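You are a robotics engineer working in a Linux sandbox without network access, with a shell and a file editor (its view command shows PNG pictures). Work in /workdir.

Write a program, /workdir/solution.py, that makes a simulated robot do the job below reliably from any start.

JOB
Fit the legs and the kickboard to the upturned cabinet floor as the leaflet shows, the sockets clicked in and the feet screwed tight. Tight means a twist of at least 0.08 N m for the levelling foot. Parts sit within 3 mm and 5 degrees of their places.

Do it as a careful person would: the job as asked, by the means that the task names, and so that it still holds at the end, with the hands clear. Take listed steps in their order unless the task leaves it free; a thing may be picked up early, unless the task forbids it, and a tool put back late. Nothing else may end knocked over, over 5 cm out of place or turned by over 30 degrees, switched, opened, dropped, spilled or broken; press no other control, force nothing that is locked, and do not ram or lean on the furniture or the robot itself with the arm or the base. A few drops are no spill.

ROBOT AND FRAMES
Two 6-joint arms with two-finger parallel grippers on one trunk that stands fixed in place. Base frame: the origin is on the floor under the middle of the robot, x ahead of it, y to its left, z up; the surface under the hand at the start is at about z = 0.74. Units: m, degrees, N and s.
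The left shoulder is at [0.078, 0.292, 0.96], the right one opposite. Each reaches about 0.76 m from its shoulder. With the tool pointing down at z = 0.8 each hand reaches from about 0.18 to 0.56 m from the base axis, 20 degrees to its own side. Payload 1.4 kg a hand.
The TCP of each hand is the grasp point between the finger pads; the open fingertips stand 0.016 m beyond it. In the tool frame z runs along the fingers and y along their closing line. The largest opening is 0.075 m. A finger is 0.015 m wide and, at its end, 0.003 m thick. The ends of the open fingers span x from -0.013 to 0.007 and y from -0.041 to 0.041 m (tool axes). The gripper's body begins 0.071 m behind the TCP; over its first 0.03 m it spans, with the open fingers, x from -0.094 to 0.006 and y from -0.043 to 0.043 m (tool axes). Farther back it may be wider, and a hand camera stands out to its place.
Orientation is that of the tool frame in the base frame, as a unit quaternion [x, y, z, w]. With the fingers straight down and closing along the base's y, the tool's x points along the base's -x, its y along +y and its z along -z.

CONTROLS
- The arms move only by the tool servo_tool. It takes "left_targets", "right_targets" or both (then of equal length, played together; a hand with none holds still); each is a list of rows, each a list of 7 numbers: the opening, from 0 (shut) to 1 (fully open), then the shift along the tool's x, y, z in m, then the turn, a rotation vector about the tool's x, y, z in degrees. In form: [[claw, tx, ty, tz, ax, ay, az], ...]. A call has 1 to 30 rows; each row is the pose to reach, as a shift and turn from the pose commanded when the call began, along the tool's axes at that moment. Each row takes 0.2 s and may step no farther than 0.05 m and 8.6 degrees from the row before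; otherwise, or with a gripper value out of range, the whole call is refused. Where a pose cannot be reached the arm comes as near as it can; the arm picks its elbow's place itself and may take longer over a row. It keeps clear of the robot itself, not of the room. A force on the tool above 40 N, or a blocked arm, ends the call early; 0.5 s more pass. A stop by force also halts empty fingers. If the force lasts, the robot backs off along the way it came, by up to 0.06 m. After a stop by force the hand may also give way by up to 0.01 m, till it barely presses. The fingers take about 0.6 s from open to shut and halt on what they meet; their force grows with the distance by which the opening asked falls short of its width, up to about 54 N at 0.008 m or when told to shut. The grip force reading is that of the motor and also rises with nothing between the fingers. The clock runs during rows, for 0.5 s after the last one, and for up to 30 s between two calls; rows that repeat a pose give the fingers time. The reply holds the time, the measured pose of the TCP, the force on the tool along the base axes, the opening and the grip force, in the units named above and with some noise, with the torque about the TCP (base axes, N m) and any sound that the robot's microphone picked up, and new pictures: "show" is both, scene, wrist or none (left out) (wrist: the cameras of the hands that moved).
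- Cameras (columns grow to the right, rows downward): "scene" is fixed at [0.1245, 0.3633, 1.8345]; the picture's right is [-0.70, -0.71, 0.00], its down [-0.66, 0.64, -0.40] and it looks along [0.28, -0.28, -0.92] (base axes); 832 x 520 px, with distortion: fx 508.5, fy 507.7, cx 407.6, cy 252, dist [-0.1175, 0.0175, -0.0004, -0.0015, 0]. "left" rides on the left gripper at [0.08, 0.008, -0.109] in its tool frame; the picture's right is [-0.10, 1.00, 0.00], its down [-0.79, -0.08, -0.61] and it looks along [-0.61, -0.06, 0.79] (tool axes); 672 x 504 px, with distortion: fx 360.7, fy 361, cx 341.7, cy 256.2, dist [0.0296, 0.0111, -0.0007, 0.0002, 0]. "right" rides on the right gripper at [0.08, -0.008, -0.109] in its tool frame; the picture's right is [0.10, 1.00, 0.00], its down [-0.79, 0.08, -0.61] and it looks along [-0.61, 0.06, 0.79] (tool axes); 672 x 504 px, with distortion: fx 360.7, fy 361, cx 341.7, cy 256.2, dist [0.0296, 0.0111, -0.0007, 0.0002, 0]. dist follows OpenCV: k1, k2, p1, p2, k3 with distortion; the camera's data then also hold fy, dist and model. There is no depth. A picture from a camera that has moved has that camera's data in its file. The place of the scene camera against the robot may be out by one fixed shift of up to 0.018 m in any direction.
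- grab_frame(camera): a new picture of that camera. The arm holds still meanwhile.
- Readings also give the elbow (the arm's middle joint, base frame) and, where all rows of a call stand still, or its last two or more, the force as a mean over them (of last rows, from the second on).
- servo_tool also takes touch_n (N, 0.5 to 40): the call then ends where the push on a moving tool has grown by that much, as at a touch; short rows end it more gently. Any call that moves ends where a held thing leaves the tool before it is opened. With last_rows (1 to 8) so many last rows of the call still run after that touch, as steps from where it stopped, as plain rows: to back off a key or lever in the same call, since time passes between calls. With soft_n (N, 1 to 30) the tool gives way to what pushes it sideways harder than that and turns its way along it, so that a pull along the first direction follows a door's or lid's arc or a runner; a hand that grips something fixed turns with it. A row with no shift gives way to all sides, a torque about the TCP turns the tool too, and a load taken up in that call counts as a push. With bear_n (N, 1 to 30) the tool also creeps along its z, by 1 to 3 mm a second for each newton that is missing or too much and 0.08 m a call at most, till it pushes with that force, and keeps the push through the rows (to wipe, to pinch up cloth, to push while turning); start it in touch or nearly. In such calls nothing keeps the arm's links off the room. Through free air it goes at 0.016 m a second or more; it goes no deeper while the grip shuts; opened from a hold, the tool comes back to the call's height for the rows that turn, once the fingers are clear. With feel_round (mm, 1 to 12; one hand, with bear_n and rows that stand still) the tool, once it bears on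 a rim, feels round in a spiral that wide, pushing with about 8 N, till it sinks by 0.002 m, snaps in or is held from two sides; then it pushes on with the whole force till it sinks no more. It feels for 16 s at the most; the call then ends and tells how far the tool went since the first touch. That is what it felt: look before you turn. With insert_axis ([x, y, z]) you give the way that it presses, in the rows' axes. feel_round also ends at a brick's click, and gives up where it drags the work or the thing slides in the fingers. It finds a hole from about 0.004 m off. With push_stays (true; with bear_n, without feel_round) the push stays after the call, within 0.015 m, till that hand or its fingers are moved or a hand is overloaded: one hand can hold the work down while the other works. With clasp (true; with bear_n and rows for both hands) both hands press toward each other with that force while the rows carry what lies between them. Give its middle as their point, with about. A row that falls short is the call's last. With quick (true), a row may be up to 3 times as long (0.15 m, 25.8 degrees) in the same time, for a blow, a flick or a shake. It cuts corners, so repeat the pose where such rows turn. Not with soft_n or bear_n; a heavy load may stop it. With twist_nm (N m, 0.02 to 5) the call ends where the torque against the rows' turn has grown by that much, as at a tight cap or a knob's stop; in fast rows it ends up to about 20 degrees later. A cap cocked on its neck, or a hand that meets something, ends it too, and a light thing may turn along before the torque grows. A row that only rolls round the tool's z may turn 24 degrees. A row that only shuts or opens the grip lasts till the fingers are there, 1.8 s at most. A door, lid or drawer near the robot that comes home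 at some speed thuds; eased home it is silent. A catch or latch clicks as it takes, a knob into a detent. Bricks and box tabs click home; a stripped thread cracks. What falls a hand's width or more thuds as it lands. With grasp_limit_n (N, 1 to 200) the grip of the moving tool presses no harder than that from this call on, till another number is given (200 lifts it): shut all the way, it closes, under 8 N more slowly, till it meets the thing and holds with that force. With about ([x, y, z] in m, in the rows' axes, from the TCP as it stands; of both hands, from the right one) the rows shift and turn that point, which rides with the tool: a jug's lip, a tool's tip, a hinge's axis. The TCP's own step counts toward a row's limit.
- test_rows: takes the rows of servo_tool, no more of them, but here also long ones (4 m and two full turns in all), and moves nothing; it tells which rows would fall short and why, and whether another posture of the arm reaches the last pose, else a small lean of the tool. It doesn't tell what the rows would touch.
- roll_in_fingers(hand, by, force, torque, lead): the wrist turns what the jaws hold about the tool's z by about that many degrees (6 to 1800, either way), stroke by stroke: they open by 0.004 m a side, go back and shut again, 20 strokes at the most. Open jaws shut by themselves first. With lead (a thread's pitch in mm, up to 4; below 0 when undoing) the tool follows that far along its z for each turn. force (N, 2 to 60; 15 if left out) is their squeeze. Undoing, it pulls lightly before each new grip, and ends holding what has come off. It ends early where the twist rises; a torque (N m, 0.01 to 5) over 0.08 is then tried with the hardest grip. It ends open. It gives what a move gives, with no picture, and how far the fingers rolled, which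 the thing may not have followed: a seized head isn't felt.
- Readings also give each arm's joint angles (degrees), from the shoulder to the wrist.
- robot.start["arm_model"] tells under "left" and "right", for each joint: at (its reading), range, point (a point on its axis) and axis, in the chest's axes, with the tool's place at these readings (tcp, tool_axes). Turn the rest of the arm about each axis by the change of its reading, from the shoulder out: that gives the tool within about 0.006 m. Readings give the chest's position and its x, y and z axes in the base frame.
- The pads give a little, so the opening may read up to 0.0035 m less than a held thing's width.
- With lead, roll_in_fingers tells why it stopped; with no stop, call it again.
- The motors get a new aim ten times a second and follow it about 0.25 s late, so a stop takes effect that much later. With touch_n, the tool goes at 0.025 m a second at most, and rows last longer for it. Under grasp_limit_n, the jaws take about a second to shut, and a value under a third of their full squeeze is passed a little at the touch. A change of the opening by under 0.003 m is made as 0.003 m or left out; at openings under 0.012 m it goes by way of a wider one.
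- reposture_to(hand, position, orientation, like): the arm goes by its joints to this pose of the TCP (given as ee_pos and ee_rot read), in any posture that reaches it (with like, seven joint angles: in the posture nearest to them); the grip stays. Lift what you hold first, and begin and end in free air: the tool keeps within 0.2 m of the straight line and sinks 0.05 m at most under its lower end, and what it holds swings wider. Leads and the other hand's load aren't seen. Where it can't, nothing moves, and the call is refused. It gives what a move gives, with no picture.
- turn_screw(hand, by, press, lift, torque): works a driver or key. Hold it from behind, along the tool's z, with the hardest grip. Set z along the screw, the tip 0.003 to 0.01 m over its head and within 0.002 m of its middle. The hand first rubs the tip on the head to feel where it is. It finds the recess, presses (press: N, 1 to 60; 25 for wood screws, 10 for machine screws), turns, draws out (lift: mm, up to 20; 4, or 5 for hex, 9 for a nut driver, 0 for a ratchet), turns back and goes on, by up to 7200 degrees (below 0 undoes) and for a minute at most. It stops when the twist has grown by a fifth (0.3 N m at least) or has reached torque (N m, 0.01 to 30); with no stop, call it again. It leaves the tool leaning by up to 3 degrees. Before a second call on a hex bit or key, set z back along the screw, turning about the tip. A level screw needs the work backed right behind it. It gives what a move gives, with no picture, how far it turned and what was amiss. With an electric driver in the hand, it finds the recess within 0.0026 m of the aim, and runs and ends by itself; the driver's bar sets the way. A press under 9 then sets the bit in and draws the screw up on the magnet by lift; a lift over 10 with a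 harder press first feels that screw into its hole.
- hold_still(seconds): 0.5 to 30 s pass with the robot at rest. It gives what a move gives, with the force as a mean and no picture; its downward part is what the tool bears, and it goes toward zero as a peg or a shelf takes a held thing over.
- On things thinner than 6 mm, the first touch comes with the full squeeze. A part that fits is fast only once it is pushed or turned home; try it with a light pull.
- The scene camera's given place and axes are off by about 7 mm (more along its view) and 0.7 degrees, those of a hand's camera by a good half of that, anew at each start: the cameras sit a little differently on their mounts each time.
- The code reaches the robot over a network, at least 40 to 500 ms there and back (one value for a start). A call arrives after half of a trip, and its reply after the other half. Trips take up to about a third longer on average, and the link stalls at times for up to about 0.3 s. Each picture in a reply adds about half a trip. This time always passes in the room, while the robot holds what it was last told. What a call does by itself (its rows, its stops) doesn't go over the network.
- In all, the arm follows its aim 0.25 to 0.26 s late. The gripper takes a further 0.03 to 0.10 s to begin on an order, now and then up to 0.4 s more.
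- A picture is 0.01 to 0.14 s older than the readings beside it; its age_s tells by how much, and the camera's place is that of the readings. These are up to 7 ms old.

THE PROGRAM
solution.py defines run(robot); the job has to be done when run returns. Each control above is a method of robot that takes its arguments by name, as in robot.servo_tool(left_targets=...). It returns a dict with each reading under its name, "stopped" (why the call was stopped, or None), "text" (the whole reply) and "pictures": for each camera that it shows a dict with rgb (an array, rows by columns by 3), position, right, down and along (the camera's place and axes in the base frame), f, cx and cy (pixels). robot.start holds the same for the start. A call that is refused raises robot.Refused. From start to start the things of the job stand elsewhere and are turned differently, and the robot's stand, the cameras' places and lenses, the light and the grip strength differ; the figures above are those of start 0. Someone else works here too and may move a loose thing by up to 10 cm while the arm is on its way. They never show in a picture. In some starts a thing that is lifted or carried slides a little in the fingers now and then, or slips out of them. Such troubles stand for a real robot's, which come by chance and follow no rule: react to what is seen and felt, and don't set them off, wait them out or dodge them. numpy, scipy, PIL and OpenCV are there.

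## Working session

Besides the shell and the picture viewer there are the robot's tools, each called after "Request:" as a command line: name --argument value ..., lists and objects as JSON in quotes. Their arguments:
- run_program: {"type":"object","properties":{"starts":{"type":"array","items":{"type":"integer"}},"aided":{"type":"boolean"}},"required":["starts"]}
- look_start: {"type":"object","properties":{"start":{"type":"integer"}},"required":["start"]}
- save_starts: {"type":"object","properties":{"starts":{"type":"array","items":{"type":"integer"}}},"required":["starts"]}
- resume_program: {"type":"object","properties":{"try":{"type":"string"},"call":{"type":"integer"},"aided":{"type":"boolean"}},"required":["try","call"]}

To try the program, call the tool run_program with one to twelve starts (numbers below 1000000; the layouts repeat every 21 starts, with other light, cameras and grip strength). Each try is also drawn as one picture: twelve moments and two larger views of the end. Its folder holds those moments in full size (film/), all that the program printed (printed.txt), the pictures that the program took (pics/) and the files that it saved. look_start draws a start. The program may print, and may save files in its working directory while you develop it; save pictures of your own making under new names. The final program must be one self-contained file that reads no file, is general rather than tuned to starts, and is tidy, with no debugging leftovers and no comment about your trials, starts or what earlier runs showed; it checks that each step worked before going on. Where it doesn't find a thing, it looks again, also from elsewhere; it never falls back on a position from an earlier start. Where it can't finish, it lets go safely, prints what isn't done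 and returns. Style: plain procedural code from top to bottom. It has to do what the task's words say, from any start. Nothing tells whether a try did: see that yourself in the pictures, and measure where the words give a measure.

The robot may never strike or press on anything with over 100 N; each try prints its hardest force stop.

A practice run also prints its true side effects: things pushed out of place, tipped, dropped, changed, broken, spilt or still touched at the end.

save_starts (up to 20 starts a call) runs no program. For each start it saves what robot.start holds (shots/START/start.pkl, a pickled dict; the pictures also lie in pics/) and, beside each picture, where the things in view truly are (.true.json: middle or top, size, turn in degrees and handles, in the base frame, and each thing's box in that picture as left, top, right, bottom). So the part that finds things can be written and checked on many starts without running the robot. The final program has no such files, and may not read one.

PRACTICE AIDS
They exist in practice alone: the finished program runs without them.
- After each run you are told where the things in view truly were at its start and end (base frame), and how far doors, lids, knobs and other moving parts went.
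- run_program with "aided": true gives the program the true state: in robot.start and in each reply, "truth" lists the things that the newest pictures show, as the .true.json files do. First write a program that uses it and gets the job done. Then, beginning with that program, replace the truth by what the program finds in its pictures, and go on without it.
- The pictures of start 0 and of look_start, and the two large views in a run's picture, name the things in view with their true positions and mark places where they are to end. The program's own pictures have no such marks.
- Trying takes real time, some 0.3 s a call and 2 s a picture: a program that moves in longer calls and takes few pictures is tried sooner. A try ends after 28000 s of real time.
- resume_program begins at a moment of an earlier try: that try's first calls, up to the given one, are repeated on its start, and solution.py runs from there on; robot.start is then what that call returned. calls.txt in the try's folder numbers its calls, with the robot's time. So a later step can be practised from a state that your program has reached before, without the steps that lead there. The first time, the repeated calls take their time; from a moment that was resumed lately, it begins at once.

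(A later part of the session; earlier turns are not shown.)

```bash
cd /workdir; ls; cp -r src tmp/src_ctx18; wc -l src/*; cat src/p55_survey.py
```

```text
an1.py
an10.py
an11.py
an12.py
an13.py
an14.py
an2.py
an3.py
an4.py
an5.py
an6.py
an7.py
an8.py
an9.py
base0.py
base1.py
build.py
det.py
dev.py
exp1.py
exp10.py
exp11.py
exp2.py
exp3.py
exp4.py
exp5.py
exp6.py
exp60.py
exp7.py
exp8.py
exp9.py
fake.py
fg1.py
fitpic.py
hooks.py
kin.py
lib_dev.py
pic.py
pics
replay.py
runs
sh1.py
shapefit.py
sheet.py
shots
solution.py
src
src_ctx6
start0
t_floor.py
tmp
   110 src/p00_head.py
   137 src/p10_shapes.py
   226 src/p20_vision.py
   108 src/p30_arm.py
   262 src/p40_moving.py
   260 src/p45_clearance.py
   238 src/p50_calibration.py
   378 src/p55_survey.py
   346 src/p60_planning.py
   301 src/p65_handling.py
   325 src/p70_fitting.py
   121 src/p80_board.py
   110 src/p90_run.py
  2922 total
# ---------------------------------------------------------------- finding the things on the table

def level_grid(low, high, step):
    """Points on the table between two corners, in rows along y."""
    xs, ys = (np.arange(a, b, step) for a, b in zip(low, high))
    return np.stack(np.meshgrid(xs, ys, [TABLE], indexing="ij"), -1)[:, :, 0]


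CELL = 0.005
PLACES = level_grid(*AREA, CELL)
LEVELS = (np.arange(28) + 0.7) * CELL
COUNTS = {"socket": 4, "leg": 4, "clip": 2, "foot": 4, "board": 1}
# The ways in which a thing may lie: tilt, and the range and step of its headings.
RESTS = {"socket": [(0, 90, 15), (180, 90, 15), (105, 360, 20)],
         "leg": [(0, 1, 1), (90, 360, 15)],
         "foot": [(0, 1, 1), (180, 1, 1), (50, 360, 20), (68, 360, 20), (85, 360, 20)],
         "clip": [(0, 360, 15)], "board": [(0, 180, 3)], "block": [(0, 90, 3)],
         "leaflet": [(0, 180, 2)], "floor": [(0, 180, 2)]}


def survey_postures(hand, count, earlier):
    """Postures whose pictures show the hand's side of the table from sides not yet seen."""
    cells = level_grid(*AREA, 0.04).reshape(-1, 3) + 0.03 * UP
    cells = cells[(SIDE[hand] * cells[:, 1] > -0.03) & (cells[:, 0] < 0.79 + 0.07 * SIDE[hand])]
    aims = cells[WORLD["random"].integers(len(cells), size=5000)]
    postures = high_and_clear(hand, lookouts(hand, aims, (0.28, 0.5), len(aims)), 0.935)
    cameras = np.array([*(tool_at(hand, postures) @ ARMS[hand]["seat"]),
                        *(view["pose"] for view in earlier)])
    local = apply(inverse(cameras), cells)
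    x, y = np.moveaxis(local[..., :2] / np.maximum(local[..., 2:], 0.01), -1, 0)
    rays = cells - cameras[:, None, :3, 3]
    worth = ((np.abs(x) < 0.8) & (y > -0.6) & (y < np.where(np.abs(x) > 0.5, 0.05, -0.13))
             ) * np.minimum(0.4 / np.linalg.norm(rays, axis=-1), 1) ** 2
    rays, chosen = unit(rays), []
    for thing in things_of("board", "leaflet") + [TRUNK] * bool(earlier):
        for back in np.arange(0, 0.25, 0.015):
            worth *= distance_to(thing, cells - back * rays) > 0
    taken = list(range(len(postures), len(cameras)))
    while len(chosen) < count:
        if not taken:
            chosen.append(np.argmax(worth[:len(postures)].sum(1)))
        k = taken.pop() if taken else chosen[-1]
        worth = worth * (1 - np.sqrt(worth[k] / (worth.max(0) + 1e-9))
                         * np.clip(0.9 - np.linalg.norm(rays - rays[k], axis=-1), 0.45, 1))
    return list(postures[chosen])


def survey_tour(hand, count, earlier):
    todo, views = survey_postures(hand, count, earlier), []
    while todo:
        near = int(np.argmin([np.abs(q - posture(hand)).sum() for q in todo]))
        views.append(hand_view(hand, travel(hand, todo.pop(near), claw=1.0, rest=2, show="wrist")))
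    return views


def colour_maps(view, things):
    """Where a view shows each colour, and how far it sees there before a known thing; half size."""
    red, green, blue = cv2.split(cv2.GaussianBlur(colours_of(view), (0, 0), 1.0)[::2, ::2] + 0.02)
    rays = to_rays(view, 2 * np.indices(red.shape)[::-1].reshape(2, -1).T) @ view["pose"][:3, :3]
    met = cast(view, things + view["own"], rays[:, :2])
    material, depth, _ = (values.reshape(red.shape) for values in met)
    level = (red + green + blue) / 3
    dark, cool, verdant = level < 0.36, red < 1.18 * blue, green > 1.06 * red
    masks = {GREEN: verdant & ~dark, WOOD: red > 1.16 * green,
             WHITE: (red < 1.25 * blue) & ~verdant & (material != WHITE),
             BLACK: dark | cool & ~verdant & ((level < 0.55) | (material != WHITE))}
    maps = {colour: np.where(ndimage.maximum_filter(mask, 2), 1, np.where(dark, 0, -1))
            for colour, mask in masks.items()}
    return maps, np.where(ndimage.maximum_filter(material == HAND, 9),
                          ndimage.minimum_filter(depth, 9), ndimage.minimum_filter(depth, 3))


def volumes(views, things, colours):
    """Per colour and cell over the table, how well the views agree that the cell is of it."""
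    points = (PLACES[:, :, None] + LEVELS[:, None] * UP).reshape(-1, 3).astype(np.float32)
    hits, misses = np.zeros((2, len(colours), len(points)), np.float32)
    for view in views:
        maps, depth = colour_maps(view, things)
        back = inverse(view["pose"]).astype(np.float32)
        x, y, z = back[:3, :3] @ points.T + back[:3, 3:]
        seen = np.nonzero((np.abs(x) < z) & (np.abs(y) < 0.75 * z))[0]
        pixels = to_pixels(view, np.c_[x[seen], y[seen]] / z[seen, None])
        inside = inside_picture(view, pixels, 2)
        seen, (column, row) = seen[inside], np.rint(pixels[inside] / 2).astype(int).T
        weight = np.minimum(0.45 / z[seen], 1) ** 2 * (z[seen] < depth[row, column])
        for k, colour in enumerate(colours):
            value = maps[colour][row, column]
            hits[k, seen] += weight * (value > 0)
            misses[k, seen] += weight * (value < 0)
    agreement = np.exp(-misses / (0.6 + 0.12 * hits)) * (hits + 0.2) / (hits + 0.6)
    return agreement.reshape(len(colours), *PLACES.shape[:2], len(LEVELS))


def corners(kind):
    return np.vstack([piece["points"] for piece in SHAPES[kind]])


def resting(kind, turn):
    """The pose in which a thing, turned so, just touches the level plane z = 0."""
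    return frame(turn, -(corners(kind) @ turn.T)[:, 2].min() * UP)


def template(kind, pose, levels):
    """Weights on cells: for those inside the thing, against those just outside of it."""
    points = apply(pose, corners(kind))
    half = int(np.abs(points[:, :2]).max() / CELL) + 4
    across = np.arange(-half, half + 1) * CELL
    cells = np.stack(np.meshgrid(across, across, levels[levels < points[:, 2].max() + 0.016],
                                 indexing="ij"), -1)
    local = apply(inverse(pose), cells.reshape(-1, 3))
    gap = np.min([(local @ piece["planes"][:, :3].T + piece["planes"][:, 3]).max(1)
                  for piece in SHAPES[kind]], 0).reshape(cells.shape[:3])
    inside, shell = gap < 0.0005, (gap > 0.005) & (gap < 0.014)
    return (inside / inside.sum() - shell / shell.sum()).astype(np.float32)


def ground_at(points):
    """The height of what a part would stand on: table, cabinet floor, block or a hole in it."""
    ground = np.full(points.shape[:-1], TABLE)
    for thing in things_of("floor", "block"):
        local = np.abs(apply(inverse(thing["pose"]), points)[..., :2])
        if thing["kind"] == "floor":
            ground[(local < (0.17, 0.12)).all(-1)] = FLOOR_TOP
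        else:
            ground[(local < 0.078).all(-1)] = TABLE + 0.041
            ground[np.linalg.norm(local - 0.04, axis=-1) < 0.008] = TABLE + 0.012
    return ground


def match(volume, kind, rest, levels=slice(None)):
    """For each place on the table, the best score of a way to lie, and the pose that has it."""
    tilt, period, step = rest
    poses = np.array([resting(kind, rot_z(yaw * DEG) @ rot_x(tilt * DEG))
                      for yaw in range(0, period, step)])
    ground = ground_at(PLACES) - TABLE
    raises = np.rint(ground / CELL).astype(int)
    scores = np.zeros((len(poses), *ground.shape))
    for pose, score in zip(poses, scores):
        weights = np.moveaxis(template(kind, pose, LEVELS[levels]), 2, 0)
        for raised in np.unique(raises):
            slabs = np.moveaxis(volume[:, :, raised:][:, :, levels], 2, 0)
            score += (raises == raised) * sum(
                cv2.filter2D(slab, -1, weight, borderType=cv2.BORDER_REPLICATE)
                for slab, weight in zip(slabs, weights))
    return scores.max(0), shifted(poses[scores.argmax(0)], PLACES + ground[..., None] * UP)


def peak(scores):
    return np.unravel_index(scores.argmax(), scores.shape)


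def surroundings(thing):
    """The things that show round a thing; one of its kind in about its place is the same."""
    middle = middle_of(thing)
    return [t for t in drawn(thing)
            if t["kind"] != thing["kind"] or np.linalg.norm(middle_of(t) - middle) > 0.02]


def fit_turned(views, thing, slack, reaches):
    """Fit a thing's edges; a leg's spigot and a foot's flats hardly show how they are turned."""
    others = surroundings(thing)
    fit = fit_edges(views, [thing], others, slack, reaches)
    free = fit["share"] > 0.5 and slack[5] > 0.03
    turns = {"leg": (-30, 30), "foot": (-10, 10)}.get(thing["kind"], ()) if free else ()
    rivals = [fit_edges(views, [dict(thing, pose=fit["pose"] @ frame(rot_z(turn * DEG)))], others,
                        slack, (4, 3, reaches[-1])) for turn in turns]
    return better(fit, *(rival for rival in rivals if rival["share"] > fit["share"] + 0.025))


def slack_of(thing):
    """How far a thing at rest may be from where it is thought to be."""
    if thing["kind"] == "board":
        return spread(10, 4)
    if abs(thing["pose"][2, 2]) < np.cos(10 * DEG):
        return spread(10, 12)
    return np.array([0.01, 0.01, 0.001, 0.004, 0.004, 0.2])


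def confirm(views, thing, slack=None):
    """Fit a thing in the views that show it best, with the share and count of agreeing edges."""
    others, slack = surroundings(thing), slack_of(thing) if slack is None else slack
    counts = np.array([len(visible_edges(view, [thing], others, 4, 6.0)[0]) for view in views])
    views = [views[k] for k in np.argsort(-counts)[:5] if counts[k] > max(0.4 * counts.max(), 4)]
    placed = dict(thing, pose=fit_turned(views, thing, slack, (12, 8, 5, 3))["pose"])
    fits = [fit_edges([view], [placed], others, slack / 3, (4, 2), spacing=2.0) for view in views]
    dbg("confirm", thing["kind"], (middle_of(placed) / MM).round(), tilt_of(placed["pose"]) / DEG, np.mean([f["share"] for f in fits] or [0.0]))  #D
    return dict(placed, share=np.mean([fit["share"] for fit in fits] or [0.0]),
                count=sum(fit["count"] for fit in fits), edges=sum(fit["edges"] for fit in fits))


def find_fixture(views, volume, kind, levels):
    """Add the block or the board, from the best places of its colour."""
    scores, poses = match(volume, kind, RESTS[kind][0], levels)
    for _ in range(8):
        pose = poses[peak(scores)]
        thing = max((confirm(views, {"kind": kind, "pose": pose @ frame(rot_z(turn))})
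                     for turn in (0, np.pi)), key=lambda thing: thing["count"] * thing["share"])
        if thing["share"] > 0.58:
            WORLD["things"].append(thing)
            return
        scores[np.linalg.norm(PLACES - pose[:3, 3], axis=-1) < 0.02] = 0


def overlaps(thing, depth):
    points = np.vstack([apply(thing["pose"], SKINS[thing["kind"]]), middle_of(thing)])
    return any(distance_to(other, points).min() < -depth for other in obstacles(thing)
               if other["kind"] in COUNTS or other["kind"] == "stand")


def best_part(views, guesses, least):
    found = [confirm(views, thing) for thing in guesses if not overlaps(thing, 0.008)]
    return max((thing for thing in found if thing["share"] > least and not overlaps(thing, 0.005)),
               key=lambda thing: thing["share"], default=None)


def swung(thing, angle):
    """The thing turned about the vertical through its middle."""
    middle = middle_of(thing)
    return dict(thing, pose=frame(rot_z(angle), middle) @ shifted(thing["pose"], -middle))


def find_parts(views, volume, least):
    """Add the loose parts, the clearest first; at each place all likely ways to lie compete.

    least is the share of edges that have to agree for a part that isn't upright.
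    """
    maps = []
    for kind in ("socket", "leg", "clip", "foot"):
        for rest in RESTS[kind] * (len(things_of(kind)) < COUNTS[kind]):
            scores, poses = match(volume, kind, rest)
            maps.append((kind, rest[0], scores, poses, middle_of({"kind": kind, "pose": poses})))
    for thing in things_of(*COUNTS):
        for _, _, scores, _, middles in maps:
            scores[distance_to(thing, middles) < 0.004] = 0
    for _ in range(60):
        maps = [m for m in maps if len(things_of(m[0])) < COUNTS[m[0]] and m[2].max() > 0.28]
        if not maps:
            break
        most, middle = max(((m[2].max(), m[4][peak(m[2])]) for m in maps), key=lambda pair: pair[0])
        upright, fallen = [], []
        for kind, tilt, scores, poses, middles in maps:
            apart = np.linalg.norm((middles - middle)[..., :2], axis=-1)
            place = peak(scores * (apart < 0.02))
            if scores[place] > 0.65 * most:
                (fallen if tilt else upright).append({"kind": kind, "pose": poses[place]})
            scores[apart < 0.012] = 0
        dbg("part", (middle / MM).round(), most)  #D
        turned = [swung(thing, turn * DEG) for thing in fallen for turn in range(45, 360, 45)
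                  if tilt_of(thing["pose"]) < 3 and most > 0.45]
        thing = (best_part(views, upright, 0.78 - 0.25 * most) or best_part(views, fallen, least)
                 or best_part(views, turned, least))
        if thing:
            WORLD["things"].append(thing)
            for _, _, scores, _, middles in maps:
                scores[distance_to(thing, middles) < 0.012] = 0


def things_of(*kinds):
    return [t for t in WORLD["things"] if t["kind"] in kinds]


def middle_of(thing):
    points = corners(thing["kind"])
    return apply(thing["pose"], (0, 0, (points[:, 2].min() + points[:, 2].max()) / 2))


def leanings(thing):
    """A fitted part, upright and as it would stand if its socket were levered up on one side."""
    seat = apply(WORLD["floor"]["pose"], SEATS[thing["seat"]])
    upright = frame(rot_z(yaw_of(thing["pose"])), (0, 0, thing["pose"][2, 3] - seat[2]))
    leans = np.vstack([0 * UP, layers((circle(4 * DEG, 6), 0), (circle(9 * DEG, 12), 0))])
    return [dict(thing, pose=frame(turn_of(lean), seat) @ upright) for lean in leans]


def is_covered(thing):
    """Whether a part is fitted under another, and so can't be missing."""
    tops = [t["pose"][2, 3] for t in things_of("leg", "foot") if t.get("seat") == thing.get("seat")]
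    return "seat" in thing and max(tops, default=0) > thing["pose"][2, 3] + 0.01


def check_things(views):
    """Forget the parts that aren't where they were; the one at hand has to show that it is."""
    for thing in sorted(things_of(*COUNTS), key=lambda thing: -thing["pose"][2, 3]):
        if is_covered(thing):
            continue
        found = confirm(views, thing)
        if "seat" in thing and thing["kind"] == "foot" and found["share"] < 0.55:
            found = better(found, *(confirm(views, leaning) for leaning in leanings(thing)))
            thing["tight"] = thing.get("tight") and tilt_of(found["pose"]) < 3 * DEG
        unseen = found["edges"] < 60 and thing is not WORLD["plan"].get("thing")
        if found["share"] < (0.3 if "seat" in thing else 0.6) and not unseen:
            WORLD["things"] = obstacles(thing)
        elif "seat" not in thing and found["share"] >= 0.6:
            thing["pose"] = found["pose"]


def check_seat(views):
    """Look whether the part at hand has ended on its seat, fitted or not."""
    thing, seat = WORLD["plan"].get("thing"), WORLD["plan"].get("seat")
    if seat is None or "seat" in thing:
        return
    kind, floor = thing["kind"], WORLD["floor"]["pose"]
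    home = floor @ home_of(kind, seat, yaw_of(inverse(floor) @ thing["pose"]))
    everything, WORLD["things"] = WORLD["things"], obstacles(thing)
    found = better(*(confirm(views, {"kind": kind, "pose": over(home, height)}, spread(4, 3))
                     for height in np.arange(0, FITS[kind][1] + 0.005, 0.009)))
    if found["share"] < 0.66:
        WORLD["things"] = everything
        return
    pose = seated_pose(kind, seat, inverse(floor) @ found["pose"])
    WORLD["things"].append(found if pose is None else dict(found, pose=pose, seat=seat))


def find_things(views, last):
    """Find what is missing; on the last look, doubtful finds count too."""
    if not (things_of("block") and things_of("board")):
        green, wood = volumes(views, drawn(), (GREEN, WOOD))
        if not things_of("block"):
            find_fixture(views, wood, "block", slice(5, 12, 2))
        if not things_of("board"):
            find_fixture(views, green, "board", slice(1, None, 4))
    if things_of("board") and not things_of("stand"):
        WORLD["things"].append({"kind": "stand",
                                "pose": standing(things_of("board")[0]["pose"], TABLE)})
    if not things_of("leaflet"):
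        white, = volumes(views, drawn(), (WHITE,))
        scores, poses = match(white, "leaflet", RESTS["leaflet"][0], slice(0, 3))
        dbg("leaflet", scores.max(), poses[peak(scores)][:2, 3], yaw_of(poses[peak(scores)]) / DEG)  #D
        if scores.max() > 0.2:
            WORLD["things"].append({"kind": "leaflet", "pose": poses[peak(scores)]})
    for least in (0.82, 0.7) if last else (0.82,):
        if missing_parts():
            find_parts(views, volumes(views, drawn(), (BLACK,))[0], least)


def missing_parts():
    return [kind for kind, count in COUNTS.items() if len(things_of(kind)) < count]


def refind_floor(views):
    """Follow the floor if it has been moved; one that is far off is found by its white."""
    before = WORLD["floor"]["pose"]
    found = confirm(views, WORLD["floor"])
    if found["share"] < 0.66:
        white, = volumes(views, things_of("leaflet", "board", "block") + [TRUNK], (WHITE,))
        scores, poses = match(white, "floor", RESTS["floor"][0], slice(0, 1))
        pose = poses[peak(scores)]
        turn = yaw_of(before) + wrap(yaw_of(pose) - yaw_of(before), np.pi)
        move_floor(frame(rot_z(turn), (*pose[:2, 3], FLOOR_TOP)))
        found = better(found, confirm(views, WORLD["floor"]))
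    if found["share"] < 0.6:
        move_floor(before)
        raise RuntimeError("the cabinet floor isn't to be found")
    move_floor(standing(found["pose"], FLOOR_TOP))


def survey():
    """Look over the table, and again from other places while something is missing."""
    views, WORLD["views"] = [place_view(view) for view in WORLD["views"]], []
    for tours, count in enumerate((10, 6, 6)):
        for hand in HANDS[::-1]:
            park(other_hand(hand))
            views += survey_tour(hand, count, views if tours else [])
        dbg_views(views)  #D
        if not tours and WORLD["ground"] is not None:
            refind_floor(views)
            check_seat(views)
            check_things(views)
        find_things(views, tours == 2)
        dbg_world()  #D
        if not missing_parts():
            break
    if WORLD["ground"] is None:
        points = np.vstack([apply(t["pose"], corners(t["kind"])) for t in WORLD["things"]])
        WORLD["ground"] = ConvexHull(points[:, :2]).equations
    WORLD["known"] = True
```

```bash
cd /workdir; cat src/p00_head.py src/p10_shapes.py
```

```text
"""Fit sockets, legs, clips, feet and kickboard to the upturned cabinet floor.

The hand cameras measure everything against edge models of the parts. The floor's holes and
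edges also calibrate the arms, whose readings are some millimetres and degrees off.
"""
from itertools import combinations, permutations, product

import cv2
import numpy as np
from scipy import ndimage
from scipy.optimize import least_squares, linear_sum_assignment
from scipy.spatial import ConvexHull
from scipy.spatial.distance import cdist
from scipy.spatial.transform import Rotation

MM = 0.001
DEG = np.pi / 180
TABLE = 0.74
AREA = np.array([(0.15, -0.62), (0.95, 0.72)])
HANDS = ("left", "right")
SIDE = {"left": 1.0, "right": -1.0}
UP = np.array([0.0, 0.0, 1.0])


# ---------------------------------------------------------------- frames

def rot_about(axis, angle):
    """Turns about a base axis, one for each angle."""
    turn = np.zeros(np.shape(angle) + (3, 3))
    a, b = (axis + 1) % 3, (axis + 2) % 3
    turn[..., axis, axis] = 1
    turn[..., a, a] = turn[..., b, b] = np.cos(angle)
    turn[..., b, a] = np.sin(angle)
    turn[..., a, b] = -turn[..., b, a]
    return turn


def rot_x(angle):
    return rot_about(0, angle)


def rot_y(angle):
    return rot_about(1, angle)


def rot_z(angle):
    return rot_about(2, angle)


def frame(turn=np.eye(3), place=(0, 0, 0)):
    pose = np.zeros(np.broadcast_shapes(turn.shape[:-2], np.shape(place)[:-1]) + (4, 4))
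    pose[..., :3, :3], pose[..., :3, 3], pose[..., 3, 3] = turn, place, 1
    return pose


def inverse(pose):
    back = np.swapaxes(pose[..., :3, :3], -1, -2)
    return frame(back, -(back @ pose[..., :3, 3:])[..., 0])


def apply(pose, points):
    """Points carried by one pose, or the same points by each of many poses."""
    points = np.asarray(points, float)
    place = pose[..., None, :3, 3] if points.ndim > 1 else pose[..., :3, 3]
    return points @ np.swapaxes(pose[..., :3, :3], -1, -2) + place


def shifted(pose, by):
    return frame(pose[..., :3, :3], pose[..., :3, 3] + by)


def turn_of(vector):
    return cv2.Rodrigues(np.asarray(vector, float))[0]


def vector_of(turn):
    return Rotation.from_matrix(turn).as_rotvec()


def moved(pose, step):
    """The pose shifted and turned about its own origin, along the base axes."""
    return frame(turn_of(step[3:]) @ pose[:3, :3], pose[:3, 3] + step[:3])


def step_between(old, new):
    turn = new[..., :3, :3] @ np.swapaxes(old[..., :3, :3], -1, -2)
    return np.concatenate([new[..., :3, 3] - old[..., :3, 3], vector_of(turn)], -1)


def yaw_of(pose):
    return np.arctan2(pose[1, 0] - pose[0, 1], pose[0, 0] + pose[1, 1])


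def tilt_of(pose):
    return np.arccos(np.clip(pose[2, 2], -1, 1))


def wrap(angle, period=2 * np.pi):
    return (angle + period / 2) % period - period / 2


def unit(vector):
    return vector / (np.linalg.norm(vector, axis=-1, keepdims=True) + 1e-12)


def spread(millimetres, degrees):
    """Standard deviations of a pose step."""
    return np.r_[np.ones(3) * millimetres * MM, np.ones(3) * degrees * DEG]


# ---------------------------------------------------------------- shapes (mm, z up from the base)

TOP, BLACK, GREY, WHITE, GREEN, WOOD, VOID, HOLE, HAND, RIM = range(10)


def solid(points, material, traced=True, sparse=1.0):
    """A convex piece with its faces and edges."""
    points = np.asarray(points, float) * MM
    hull = ConvexHull(points)
    edges, between = [], []
    for face, (corners, neighbours) in enumerate(zip(hull.simplices, hull.neighbors)):
        for k, other in enumerate(neighbours):
            if face < other and hull.equations[face, :3] @ hull.equations[other, :3] < 1 - 1e-9:
                edges.append(points[np.delete(corners, k)])
                between.append((face, other))
    middle = points.mean(0)
    return {"points": points[hull.vertices], "faces": hull.equations, "edges": np.array(edges),
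            "between": np.array(between), "planes": np.unique(hull.equations.round(8), axis=0),
            "middle": middle, "radius": np.linalg.norm(points - middle, axis=1).max(),
            "material": material, "traced": traced, "sparse": sparse}


def circle(radius, sides=32, x=0.0, y=0.0):
    angles = np.arange(sides) * 2 * np.pi / sides
    return np.c_[x + radius * np.cos(angles), y + radius * np.sin(angles)]


def rounded(half, radius, steps):
    """A square with rounded corners; with two steps they are cut off."""
    angles = np.linspace(0, np.pi / 2, steps)
    corner = half - radius + radius * np.c_[np.cos(angles), np.sin(angles)]
    return np.vstack([corner * (sx, sy) for sx in (-1, 1) for sy in (-1, 1)])


def layers(*pairs):
    return np.vstack([np.c_[shape, np.full(len(shape), z)] for shape, z in pairs])


def prism(shape, low, high):
    return layers((shape, low), (shape, high))


def box(xs, ys, zs):
    return [(x, y, z) for x in xs for y in ys for z in zs]


def socket_shape():
    """A plate with a round boss, on four pegs."""
    edge, side = rounded(28, 6, 5), rounded(29, 7, 5)
    pegs = [solid(layers((circle(3.7, 12, x, y), 0), (circle(4.7, 12, x, y), 1.5),
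                         (circle(4.7, 12, x, y), 11)), BLACK) for x, y in PEGS]
    return [solid(layers((edge, 10), (side, 11), (side, 14.7), (edge, 15.7)), BLACK),
            solid(layers((circle(23), 14.7), (circle(23), 37), (circle(22), 38)), BLACK)] + pegs


def leg_shape():
    """A square spigot, a tube, and the mouth of its bore."""
    spigot = rounded(13, 4, 2)
    return [solid(layers((rounded(12.5, 4, 2), 0), (spigot, 0.5), (spigot, 23)), BLACK),
            solid(layers((circle(16), 22), (circle(16), 94.6), (circle(15.6), 95)), BLACK),
            solid(prism(circle(11.3), 93.65, 93.7), VOID)]


def foot_shape():
    """A threaded stem, a collar, and a knob with twelve flats."""
    stem, flats = circle(10.5, 24), circle(27.1, 12)
    knob = layers((circle(26.1, 12), 48.3), (flats, 49.3), (flats, 62), (circle(25.1, 12), 64))
    return [solid(layers((circle(7, 24), 0), (stem, 3.5), (stem, 31)), BLACK),
            solid(prism(circle(16.8), 30, 49.3), BLACK), solid(knob, BLACK)]


def clip_shape():
    """An open ring with a neck and a T-shaped head along y."""
    angles = (np.linspace(34.7, 325.3, 19) - 90) * DEG
    ways = np.c_[np.cos(angles), np.sin(angles)]
    ring = [solid(prism(np.vstack([ways[i:i + 2] * 16.7, ways[i:i + 2] * 21]), 0, 15.3), GREY)
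            for i in range(18)]
    head = (35.1, 38.1)
    return ring + [solid(box((-3.8, 3.8), (17.7, 36.1), (0, 15.3)), GREY),
                   solid(box((-8.3, 8.3), head, [0]) + box((-10.7, 10.7), head, (2.4, 12.7))
                         + box((-8.5, 8.5), head, [15.3]), GREY)]


def floor_shape():
    """The top face, the rim, and the printed arrow that points to the front."""
    return [solid(box((-170, 170), (-120, 120), (-0.05, 0)), WHITE, sparse=2.0),
            solid(box((-169.9, 169.9), (-119.9, 119.9), (-16, -0.05)), RIM, traced=False),
            solid(prism(np.array([(-11.5, 72), (11.5, 72), (0, 89.5)]), 0, 0.05), HOLE)]


def board_shape():
    """The board, with a pair of lipped rails for each clip."""
    pieces = [solid(box((-170, 170), (-8.1, 8.1), (0, 115)), GREEN, sparse=2.0)]
    lip = (-16.6, -13.7)
    for x, side in product((-115, 115), (-1, 1)):
        far = x + side * 15.45
        pieces += [solid(box((far - side * 3.6, far), (-13.7, -8.1), (22, 53.9)), BLACK),
                   solid(box((x + side * 5.3, far), lip, (26, 53.9))
                         + box((x + side * 7.7, far), lip, [22]), BLACK)]
    return pieces


def stand_shape():
    return [solid(box((-68, 68), (-29, 29), (0, 6)), WOOD)] + [
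        solid(box((a * 45, a * 68), (b * 10, b * 29), (6, 30)), WOOD)
        for a, b in product((-1, 1), (-1, 1))]


def finger_shape(side):
    sections = [[(x, side * y, z) for x in (6.5, far) for y in (0, thick)]
                for z, far, thick in ((16, -4, 2), (0, -18, 5), (-28, -42, 15), (-44, -56, 20),
                                      (-58, -70, 23), (-72, -94, 23))]
    return [solid(a + b, HAND, traced=False) for a, b in zip(sections, sections[1:])]


PEGS = [(x, y) for x in (-20, 20) for y in (-20, 20)]
SHAPES = {
    "socket": socket_shape(), "leg": leg_shape(), "foot": foot_shape(), "clip": clip_shape(),
    "floor": floor_shape(), "board": board_shape(), "stand": stand_shape(),
    "block": [solid(box((-78, 78), (-78, 78), (0, 41)), WOOD)] + [
        solid(prism(circle(11.5, 16, 2 * x, 2 * y), 41, 41.05), HOLE) for x, y in PEGS],
    "leaflet": [solid(box((-210, 210), (-97, 97), [0]) + box((-210, 210), [0], [265]), WHITE)],
    "trunk": [solid(box((-100, 172), (-440, 440), (745, 843)), HAND, traced=False)],
    "holes": [solid(prism(circle(4.7, 16, x, y), 0, 0.05), HOLE, sparse=0.7) for x, y in PEGS],
    "finger+": finger_shape(1), "finger-": finger_shape(-1),
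    "palm": [solid(box((-94, 7), (-60, 60), (-100, -62)), HAND, traced=False)],
    "link": [solid(layers((circle(30, 6), -42), (circle(54, 8), 0), (circle(30, 6), 42)), HAND,
                   traced=False)],
}


def hand_things(tool, opening):
    return [{"kind": "finger+", "pose": tool @ frame(place=(0, opening / 2, 0))},
            {"kind": "finger-", "pose": tool @ frame(place=(0, -opening / 2, 0))},
            {"kind": "palm", "pose": tool}]
```

```bash
cd /workdir; cat src/p60_planning.py
```

```text
# ---------------------------------------------------------------- planning moves

PAD = np.array([-0.002, 0.0, 0.008])
SIGHT_LINE = np.linspace((0.08, 0.0, -0.13), PAD, 12)
# Per part: its width in the fingers, how low on it their tips may go, the least height of the
# pads' middle, how much higher the very tips still hold it, and the grip force.
HOLDS = {"socket": (0.046, 0.0185, 0.027, 0.008, 200), "leg": (0.032, 0.05, 0.06, 0.023, 200),
         "clip": (0.042, 0.003, 0.008, 0.003, 22), "foot": (0.053, 0.042, 0.052, 0.009, 200),
         "board": (0.016, 0.093, 0.1, 0.0, 200)}
# Per part: its height over the floor when it is home, how far above that it enters, and how
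# far off it may be there.
FITS = {"socket": (-0.010, 0.010, 0.0013), "leg": (0.0057, 0.0223, 0.002),
        "clip": (0.028, 0.073, 0.0013), "foot": (0.0703, 0.030, 0.002),
        "board": (0.0, 0.032, 0.002)}
# Per part: in how many turns it fits, the most that the hand may slant while fitting it, and the
# most strain.
LIMITS = {"socket": (4, 29, 0.2), "leg": (4, 41, 0.34), "clip": (1, 41, 0.34),
          "foot": (12, 41, 0.34), "board": (1, 91, 0.9)}
SIDE_REST = {"socket": 105 * DEG, "leg": 90 * DEG, "foot": 88 * DEG}


def open_width(kind):
    return float(np.clip(HOLDS[kind][0] + 0.02, 0.045, WIDEST))


def reach_width(kind):
    """The opening for taking a part up; the board isn't seen on the last of the way."""
    return 0.066 if kind == "board" else open_width(kind)


def grip_choices(kind):
    """Rows of yaw, pitch, shift (mm), whether only the tips hold, and what the choice costs."""
    if kind == "board":
        return [(yaw, pitch, shift, 0, (shift / 240) ** 2) for yaw, pitch, shift in
                product((0, 180), range(-60, 61, 3), range(-50, 51, 10))]
    yaws = [yaw for yaw in np.arange(0, 360, 7.5) if kind != "clip" or abs(yaw % 180 - 90) < 38]
    pitches = range(-40, 61, 4) if kind == "clip" else range(-135, 136, 5)
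    rows = [(yaw, pitch, 0, 0, 0.0) for yaw, pitch in product(yaws, pitches)]
    for shift, cost, least in ((0, 0.06, 0), (8, 0.09, 0), (15, 0.14, 0), (-6, 0.2, 50),
                               (-10, 0.3, 55)):
        rows += [(yaw, pitch, shift, 1, cost) for yaw, pitch in product(yaws, range(least, 76, 3))]
    return rows


def grips_of(kind):
    """Tool poses, in a part's frame, that hold it, and their costs."""
    width, low, middle, spare, _ = HOLDS[kind]
    yaw, pitch, shift, shallow, cost = np.array(grip_choices(kind), float).T
    turns = hand_turn(yaw * DEG, pitch * DEG)
    depth = -(turns @ (np.array([(-0.010, 0, 0.016), (0.007, 0, 0.016)]) - PAD).T)[:, 2].min(1)
    pads = np.c_[MM * shift * np.cos(yaw * DEG), MM * shift * np.sin(yaw * DEG),
                 np.maximum(low + depth, middle) + shallow * spare]
    grips = frame(turns, pads) @ frame(place=-PAD)
    balls = hand_balls(width + 0.004)
    gap = distance_to({"kind": kind, "pose": np.eye(4)}, apply(grips, balls[:, :3])) - balls[:, 3]
    good = (gap.min(1) > 0) & (gap[:, -len(BODY_BALLS):].min(1) > 0.003)
    return grips[good], cost[good]


GRIPS = {kind: grips_of(kind) for kind in HOLDS}


def home_of(kind, seat, turn=0.0):
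    """A part's fitted pose in the floor's frame."""
    place = np.array([0, 0.0985, 0]) if kind == "board" else SEATS[seat]
    return frame(rot_z(turn), place + FITS[kind][0] * UP)


def backed_off(tools, distance):
    """Tool poses drawn back, halfway between straight up and along the fingers."""
    return shifted(tools, distance * unit(UP - tools[..., :3, 2]))


def is_tippy(thing):
    return thing["kind"] in ("leg", "foot", "board", "leaflet") and "seat" not in thing


def strain(hand, tools, opening, things, rise=0.035, slack=0.0, most=np.inf):
    """What it costs the hand to work at each tool pose and over it; infinite where it can't.

    most limits the cost of the posture itself. With a slack of 1, the margins that a plan keeps
    may be used up.
    """
    shape, tools = tools.shape[:-2], tools.reshape(-1, 4, 4)
    things = [dict(thing, tippy=is_tippy(thing)) for thing in things]
    cost = np.full(len(tools), np.inf)
    keep = np.nonzero(leeway(joints_for(hand, tools)) > (1.5 - 3.5 * slack) * DEG)[0]
    q, above = joints_for(hand, tools[keep]), joints_for(hand, shifted(tools[keep], rise * UP))
    pads, wrist = apply(tools[keep], PAD), chain(hand, q)[1][:, 3:5, :2]
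    total = (np.linalg.norm(wrist - pads[:, None, :2], axis=-1).sum(1) + 0.02 * np.abs(q[:, 5])
             + 0.03 * np.maximum(1 - leeway(q) / (10 * DEG), 0)
             + 0.5 * np.maximum(48 * DEG - np.minimum(q, above)[:, 2], 0))
    gap = np.where((leeway(above) > -(1 + 3.5 * slack) * DEG) & (total < most), 1.0, -1.0)
    backed = joints_for(hand, backed_off(tools[keep], 0.025))
    for postures in (q, backed, above, backed - RUN_UP):
        clear = np.nonzero(gap > -0.003 * slack)[0]
        for part in np.array_split(clear, len(clear) // 4000 + 1) if len(clear) else []:
            outer, own = clearance(hand, postures[part], opening, things)
            gap[part] = np.min([gap[part], outer, own / 1.7], 0)
    for board in (thing for thing in things if thing["kind"] == "board"):
        total += 0.3 * (distance_to(board, apply(tools[keep], SIGHT_LINE)).min(-1) < 0.003)
    for failed in WORLD["failed"]:
        total += 0.08 * ((np.linalg.norm(pads - failed[:3, 3], axis=1) < 0.07)
                         & ((tools[keep, :3, :3] * failed[:3, :3]).sum((1, 2)) > 2.9))
    total += 0.45 * np.maximum(1 - gap / 0.008, 0) ** 2
    cost[keep] = np.where(gap > -0.003 * slack, total, np.inf)
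    return cost.reshape(shape)


def turns_of(kind):
    return np.arange(LIMITS[kind][0]) * 2 * np.pi / LIMITS[kind][0]


def push_costs(hand, tools):
    """What it costs to push down firmly at each tool pose; the robot keeps its aim off itself."""
    q = joints_for(hand, tools)
    load = -30 * jacobian(hand, q)[:, 2]
    aims = q + load / STIFFNESS + np.clip(load, -1, 1) * FRICTION
    gap = clearance(hand, aims, HOLDS["socket"][0], [])[1]
    return np.where(gap > -0.026, 15 * np.maximum(-gap, 0), np.inf)


def seat_costs(hand, thing, seat, grips, slack=0.0):
    """Per turn of the part and grip, the cost of fitting it at a seat."""
    kind = thing["kind"]
    things = [t for t in obstacles(thing) if t.get("seat") != seat or kind in ("leg", "board")]
    upright = grips[:, 2, 2] < -np.cos((LIMITS[kind][1] + 8 * slack) * DEG)
    costs = np.full((LIMITS[kind][0], len(grips)), np.inf)
    tools = (WORLD["floor"]["pose"] @ home_of(kind, seat, turns_of(kind)))[:, None] @ grips
    costs[:, upright] = strain(hand, tools[:, upright], open_width(kind), things,
                               FITS[kind][1] + 0.012, slack, LIMITS[kind][2] + 0.25 * slack)
    able = np.isfinite(costs)
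    if kind == "socket" and able.any():
        costs[able] += push_costs(hand, tools[able])
    return costs


def pick_costs(hand, thing, poses, grips, slack=0.0):
    """Per pose of a part and grip, the cost of taking it up or putting it down there."""
    tools = poses[..., None, :, :] @ grips
    slant = np.abs(tools[..., 2, 1])
    level = slant < np.sin(np.where(poses[..., None, 2, 2] < 0.96, 36, 8 + 12 * slack) * DEG)
    costs = np.full(level.shape, np.inf)
    costs[level] = 0.4 * strain(hand, tools[level], reach_width(thing["kind"]), obstacles(thing),
                                slack=slack)
    return costs + 0.4 * slant + 2.5 * np.maximum(STRAIGHT - joints_for(hand, tools)[..., 2], 0)


def takings(thing):
    """The poses in which a part can be taken.

    The board's top may be drawn near in its stand. Where that isn't enough the fingers lean more,
    and the board swings into line with them as it comes out.
    """
    pose = thing["pose"]
    if not any(distance_to(stand, pose[:3, 3]) < 0 for stand in things_of("stand")):
        return pose[None]
    side, low, high = np.sign(pose[0, 1]), frame(place=0.012 * UP), frame(place=0.1 * UP)
    leans = np.clip(6 * DEG - side * np.arcsin(pose[2, 1]), 0, 7 * DEG) * np.array([0, 0.5, 1])
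    poses = pose @ low @ frame(rot_x(side * leans)) @ inverse(low)
    swung_out = poses[-1] @ high @ frame(rot_x(side * np.arange(12, 21, 2) * DEG)) @ inverse(high)
    return np.concatenate([poses, swung_out]) if WORLD["slack"] else poses


def skew_of(thing, poses):
    """By how much the fingers meet a part too far askew if they take it as in these poses."""
    angles = np.arccos(np.minimum(poses[..., :3, 2] @ thing["pose"][:3, 2], 1))
    return np.maximum(angles - 10 * DEG, 0)


def taking_costs(hand, thing, grips):
    """Per way of taking a part and grip, the cost; fingers that are askew must take its middle."""
    poses = takings(thing)
    skew = skew_of(thing, poses)[:, None]
    costs = pick_costs(hand, thing, poses, grips, WORLD["slack"]) + 1.2 * skew
    return np.where((skew > 0) & (np.abs(apply(grips, PAD)[:, 0]) > 0.011), np.inf, costs)


def picks_of(thing):
    """Per hand and grip, the cost of taking a part from where it is."""
    grips, costs = GRIPS[thing["kind"]]
    return {hand: taking_costs(hand, thing, grips).min(0) + costs for hand in HANDS}


def fits_of(thing, seat):
    """Per hand and grip, the cost of fitting a part at a seat."""
    grips, costs = GRIPS[thing["kind"]]
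    firm = costs < 0.1
    fits = {hand: np.full(len(grips), np.inf) for hand in HANDS}
    for hand in HANDS:
        fits[hand][firm] = (seat_costs(hand, thing, seat, grips[firm], WORLD["slack"] / 2).min(0)
                            + 7 * costs[firm])
    return fits


def is_fallen(thing):
    return tilt_of(thing["pose"]) > 20 * DEG


def board_rests(board):
    """Poses in which the board can stand free on the table, the roomiest first."""
    places = level_grid(*AREA, 0.04).reshape(-1, 3)
    poses = frame(rot_z(np.arange(0, 360, 15) * DEG)[:, None], places).reshape(-1, 4, 4)
    borne = apply(poses, [(-0.1, 0, 0), (0.1, 0, 0)])[..., :2]
    poses = poses[(borne @ WORLD["ground"][:, :2].T + WORLD["ground"][:, 2]).max((1, 2)) < 0.01]
    spine = apply(poses, box(np.linspace(-0.17, 0.17, 12), [0], (0.01, 0.06)))
    gap = np.min([distance_to(t, spine).min(1) - 0.02 * (t["kind"] in COUNTS)
                  for t in obstacles(board) + [TRUNK]], 0)
    order = np.argsort(-np.minimum(gap, 0.08) + WORLD["random"].uniform(0, 0.02, len(gap)))
    return poses[order[gap[order] > 0.025][:500]]


def rest_poses(thing):
    """Poses in which a part can be put down: the small ones on the cabinet floor's free middle."""
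    kind, pose = thing["kind"], thing["pose"]
    if kind == "board":
        return board_rests(thing)
    spots = apply(WORLD["floor"]["pose"], box((-0.035, 0.035), (-0.075, -0.025, 0.025, 0.075), [0]))
    for other in obstacles(thing, WORLD["floor"]):
        spots = spots[distance_to(other, spots + 0.02 * UP) > 0.045]
    tilts = [np.eye(3)]
    if is_fallen(thing) and kind in SIDE_REST:
        tilts.append(rot_x(SIDE_REST[kind]) @ rot_z(np.arctan2(pose[2, 0], pose[2, 1])))
    poses = np.array([resting(kind, rot_z(yaw * DEG) @ tilt)
                      for tilt in tilts for yaw in range(0, 360, 15)])
    poses = shifted(poses, -middle_of({"kind": kind, "pose": poses}) * (1, 1, 0))
    return shifted(poses, spots[:, None]).reshape(-1, 4, 4)


def some_of(costs, count):
    """Indices of some cheap choices, not all alike."""
    order = np.argsort(costs + WORLD["random"].uniform(0, 0.06, len(costs)))[:count]
    return order[np.isfinite(costs[order])]


def staged_plan(thing, picks, fits):
    """The first move of the cheapest way to a seat that puts the part down on the way."""
    poses, (grips, costs) = rest_poses(thing), GRIPS[thing["kind"]]
    level = (np.abs((thing["pose"] @ grips)[:, 2, 1]) < np.sin(4 * DEG)) & (costs == 0)
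    chosen = {hand: np.unique(np.concatenate([some_of(picks[hand], 60), some_of(fits[hand], 90),
                                              np.nonzero(level & is_fallen(thing))[0]]))
              for hand in HANDS}
    rests = {hand: pick_costs(hand, thing, poses, grips[chosen[hand]], WORLD["slack"] / 2)
             for hand in HANDS}
    to_go = np.full(len(poses), np.inf)
    for _ in range(3):
        onward = {hand: np.minimum(fits[hand][chosen[hand]], 0.3 + (rests[hand] + to_go[:, None])
                                   .min(0, initial=np.inf)) + costs[chosen[hand]] for hand in HANDS}
        to_go = np.min([(rests[hand] + onward[hand]).min(1, initial=np.inf) for hand in HANDS], 0)
    plan, least = None, np.inf
    for hand in HANDS:
        total = picks[hand][chosen[hand]] + rests[hand] + to_go[:, None]
        if total.min(initial=np.inf) < least:
            least, (pose, grip) = total.min(), peak(-total)
            plan = {"hand": hand, "thing": thing, "seat": None, "pose": poses[pose],
                    "grip": grips[chosen[hand][grip]]}
    return plan


def least_of(costs):
    return min(costs["left"].min(), costs["right"].min(), 5)


def plan_move(things, seats):
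    """The next move: share the parts out to the seats, and serve the farthest seat first."""
    picks = [picks_of(thing) for thing in things]
    fits = [fits_of(things[0], seat) for seat in seats]
    direct = np.array([[[pick[hand] + fit[hand] for hand in HANDS] for fit in fits]
                       for pick in picks])
    staged = np.array([[0.65 + least_of(pick) + least_of(fit) for fit in fits] for pick in picks])
    table = np.minimum(direct.min((2, 3)), staged)
    ahead = apply(WORLD["floor"]["pose"], SEATS[seats])[:, 0]
    for i, j in sorted(zip(*linear_sum_assignment(table)), key=lambda pair: -ahead[pair[1]]):
        plan = staged[i, j] <= table[i, j] < 5 and staged_plan(things[i], picks[i], fits[j])
        if plan:
            return plan
        if np.isfinite(direct[i, j].min()):
            side, grip = peak(-direct[i, j])
            return {"hand": HANDS[side], "thing": things[i], "seat": seats[j],
                    "grip": GRIPS[things[i]["kind"]][0][grip]}
    return None


def loose_parts(*but):
    return [t for t in obstacles(*but) if t["kind"] in COUNTS and "seat" not in t]


def aside_plan(thing):
    """A move that puts a part out of the way."""
    return staged_plan(thing, picks_of(thing), fits_of(thing, 2))


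def clearing_plan(things, seats):
    """A move that takes away what keeps the hands from these parts."""
    everything = WORLD["things"]
    middles = np.array([middle_of(thing) for thing in things])
    for blocker in sorted(loose_parts(*things), key=lambda t: distance_to(t, middles).min())[:4]:
        WORLD["things"] = obstacles(blocker)
        freed = plan_move(things, seats)
        WORLD["things"] = everything
        plan = freed and aside_plan(blocker)
        if plan:
            return plan
    return None


def within_reach(thing, things):
    """Whether a hand could take a part if only these things stood round it."""
    everything, WORLD["things"] = WORLD["things"], things
    costs = [pick_costs(hand, thing, thing["pose"], GRIPS[thing["kind"]][0], 0.5) for hand in HANDS]
    WORLD["things"] = everything
    return np.isfinite(np.min(costs))


def foresighted(plan, seats):
    """The plan, or before it the move of a part that would be shut in by what the plan fits."""
    kind, seat = plan["thing"]["kind"], plan["seat"]
    if seat is None:
        return plan
    added = {"kind": kind, "seat": seat, "pose": WORLD["floor"]["pose"] @ home_of(kind, seat)}
    fixed = obstacles(*loose_parts())
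    for thing in loose_parts(plan["thing"], *things_of("board")):
        if (distance_to(added, middle_of(thing)) < 0.2 and not within_reach(thing, fixed + [added])
                and within_reach(thing, fixed)):
            sooner = plan_move([thing], seats) if thing["kind"] == kind else aside_plan(thing)
            return sooner or plan
    return plan


def next_move(kind, seats):
    """The next move toward fitting parts of a kind; a part that lies on a seat goes first."""
    homes = WORLD["floor"]["pose"] @ np.array([home_of(kind, seat) for seat in seats])
    points = apply(np.vstack([homes, over(homes, FITS[kind][1])]), SKINS[kind])
    blockers = [t for t in loose_parts() if distance_to(t, points).min() < 0.004]
    things = blockers[:1] or [t for t in loose_parts() if t["kind"] == kind]
    if not things:
        raise RuntimeError("a %s isn't to be found" % kind)
    for WORLD["slack"] in (0.0, 0.5, 1.0):
        if things[0]["kind"] == kind:
            plan = plan_move(things, seats) or clearing_plan(things, seats)
        else:
            plan = aside_plan(things[0])
        if plan:
            return foresighted(plan, seats)
    raise RuntimeError("no hand can take a %s to its place" % kind)
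```

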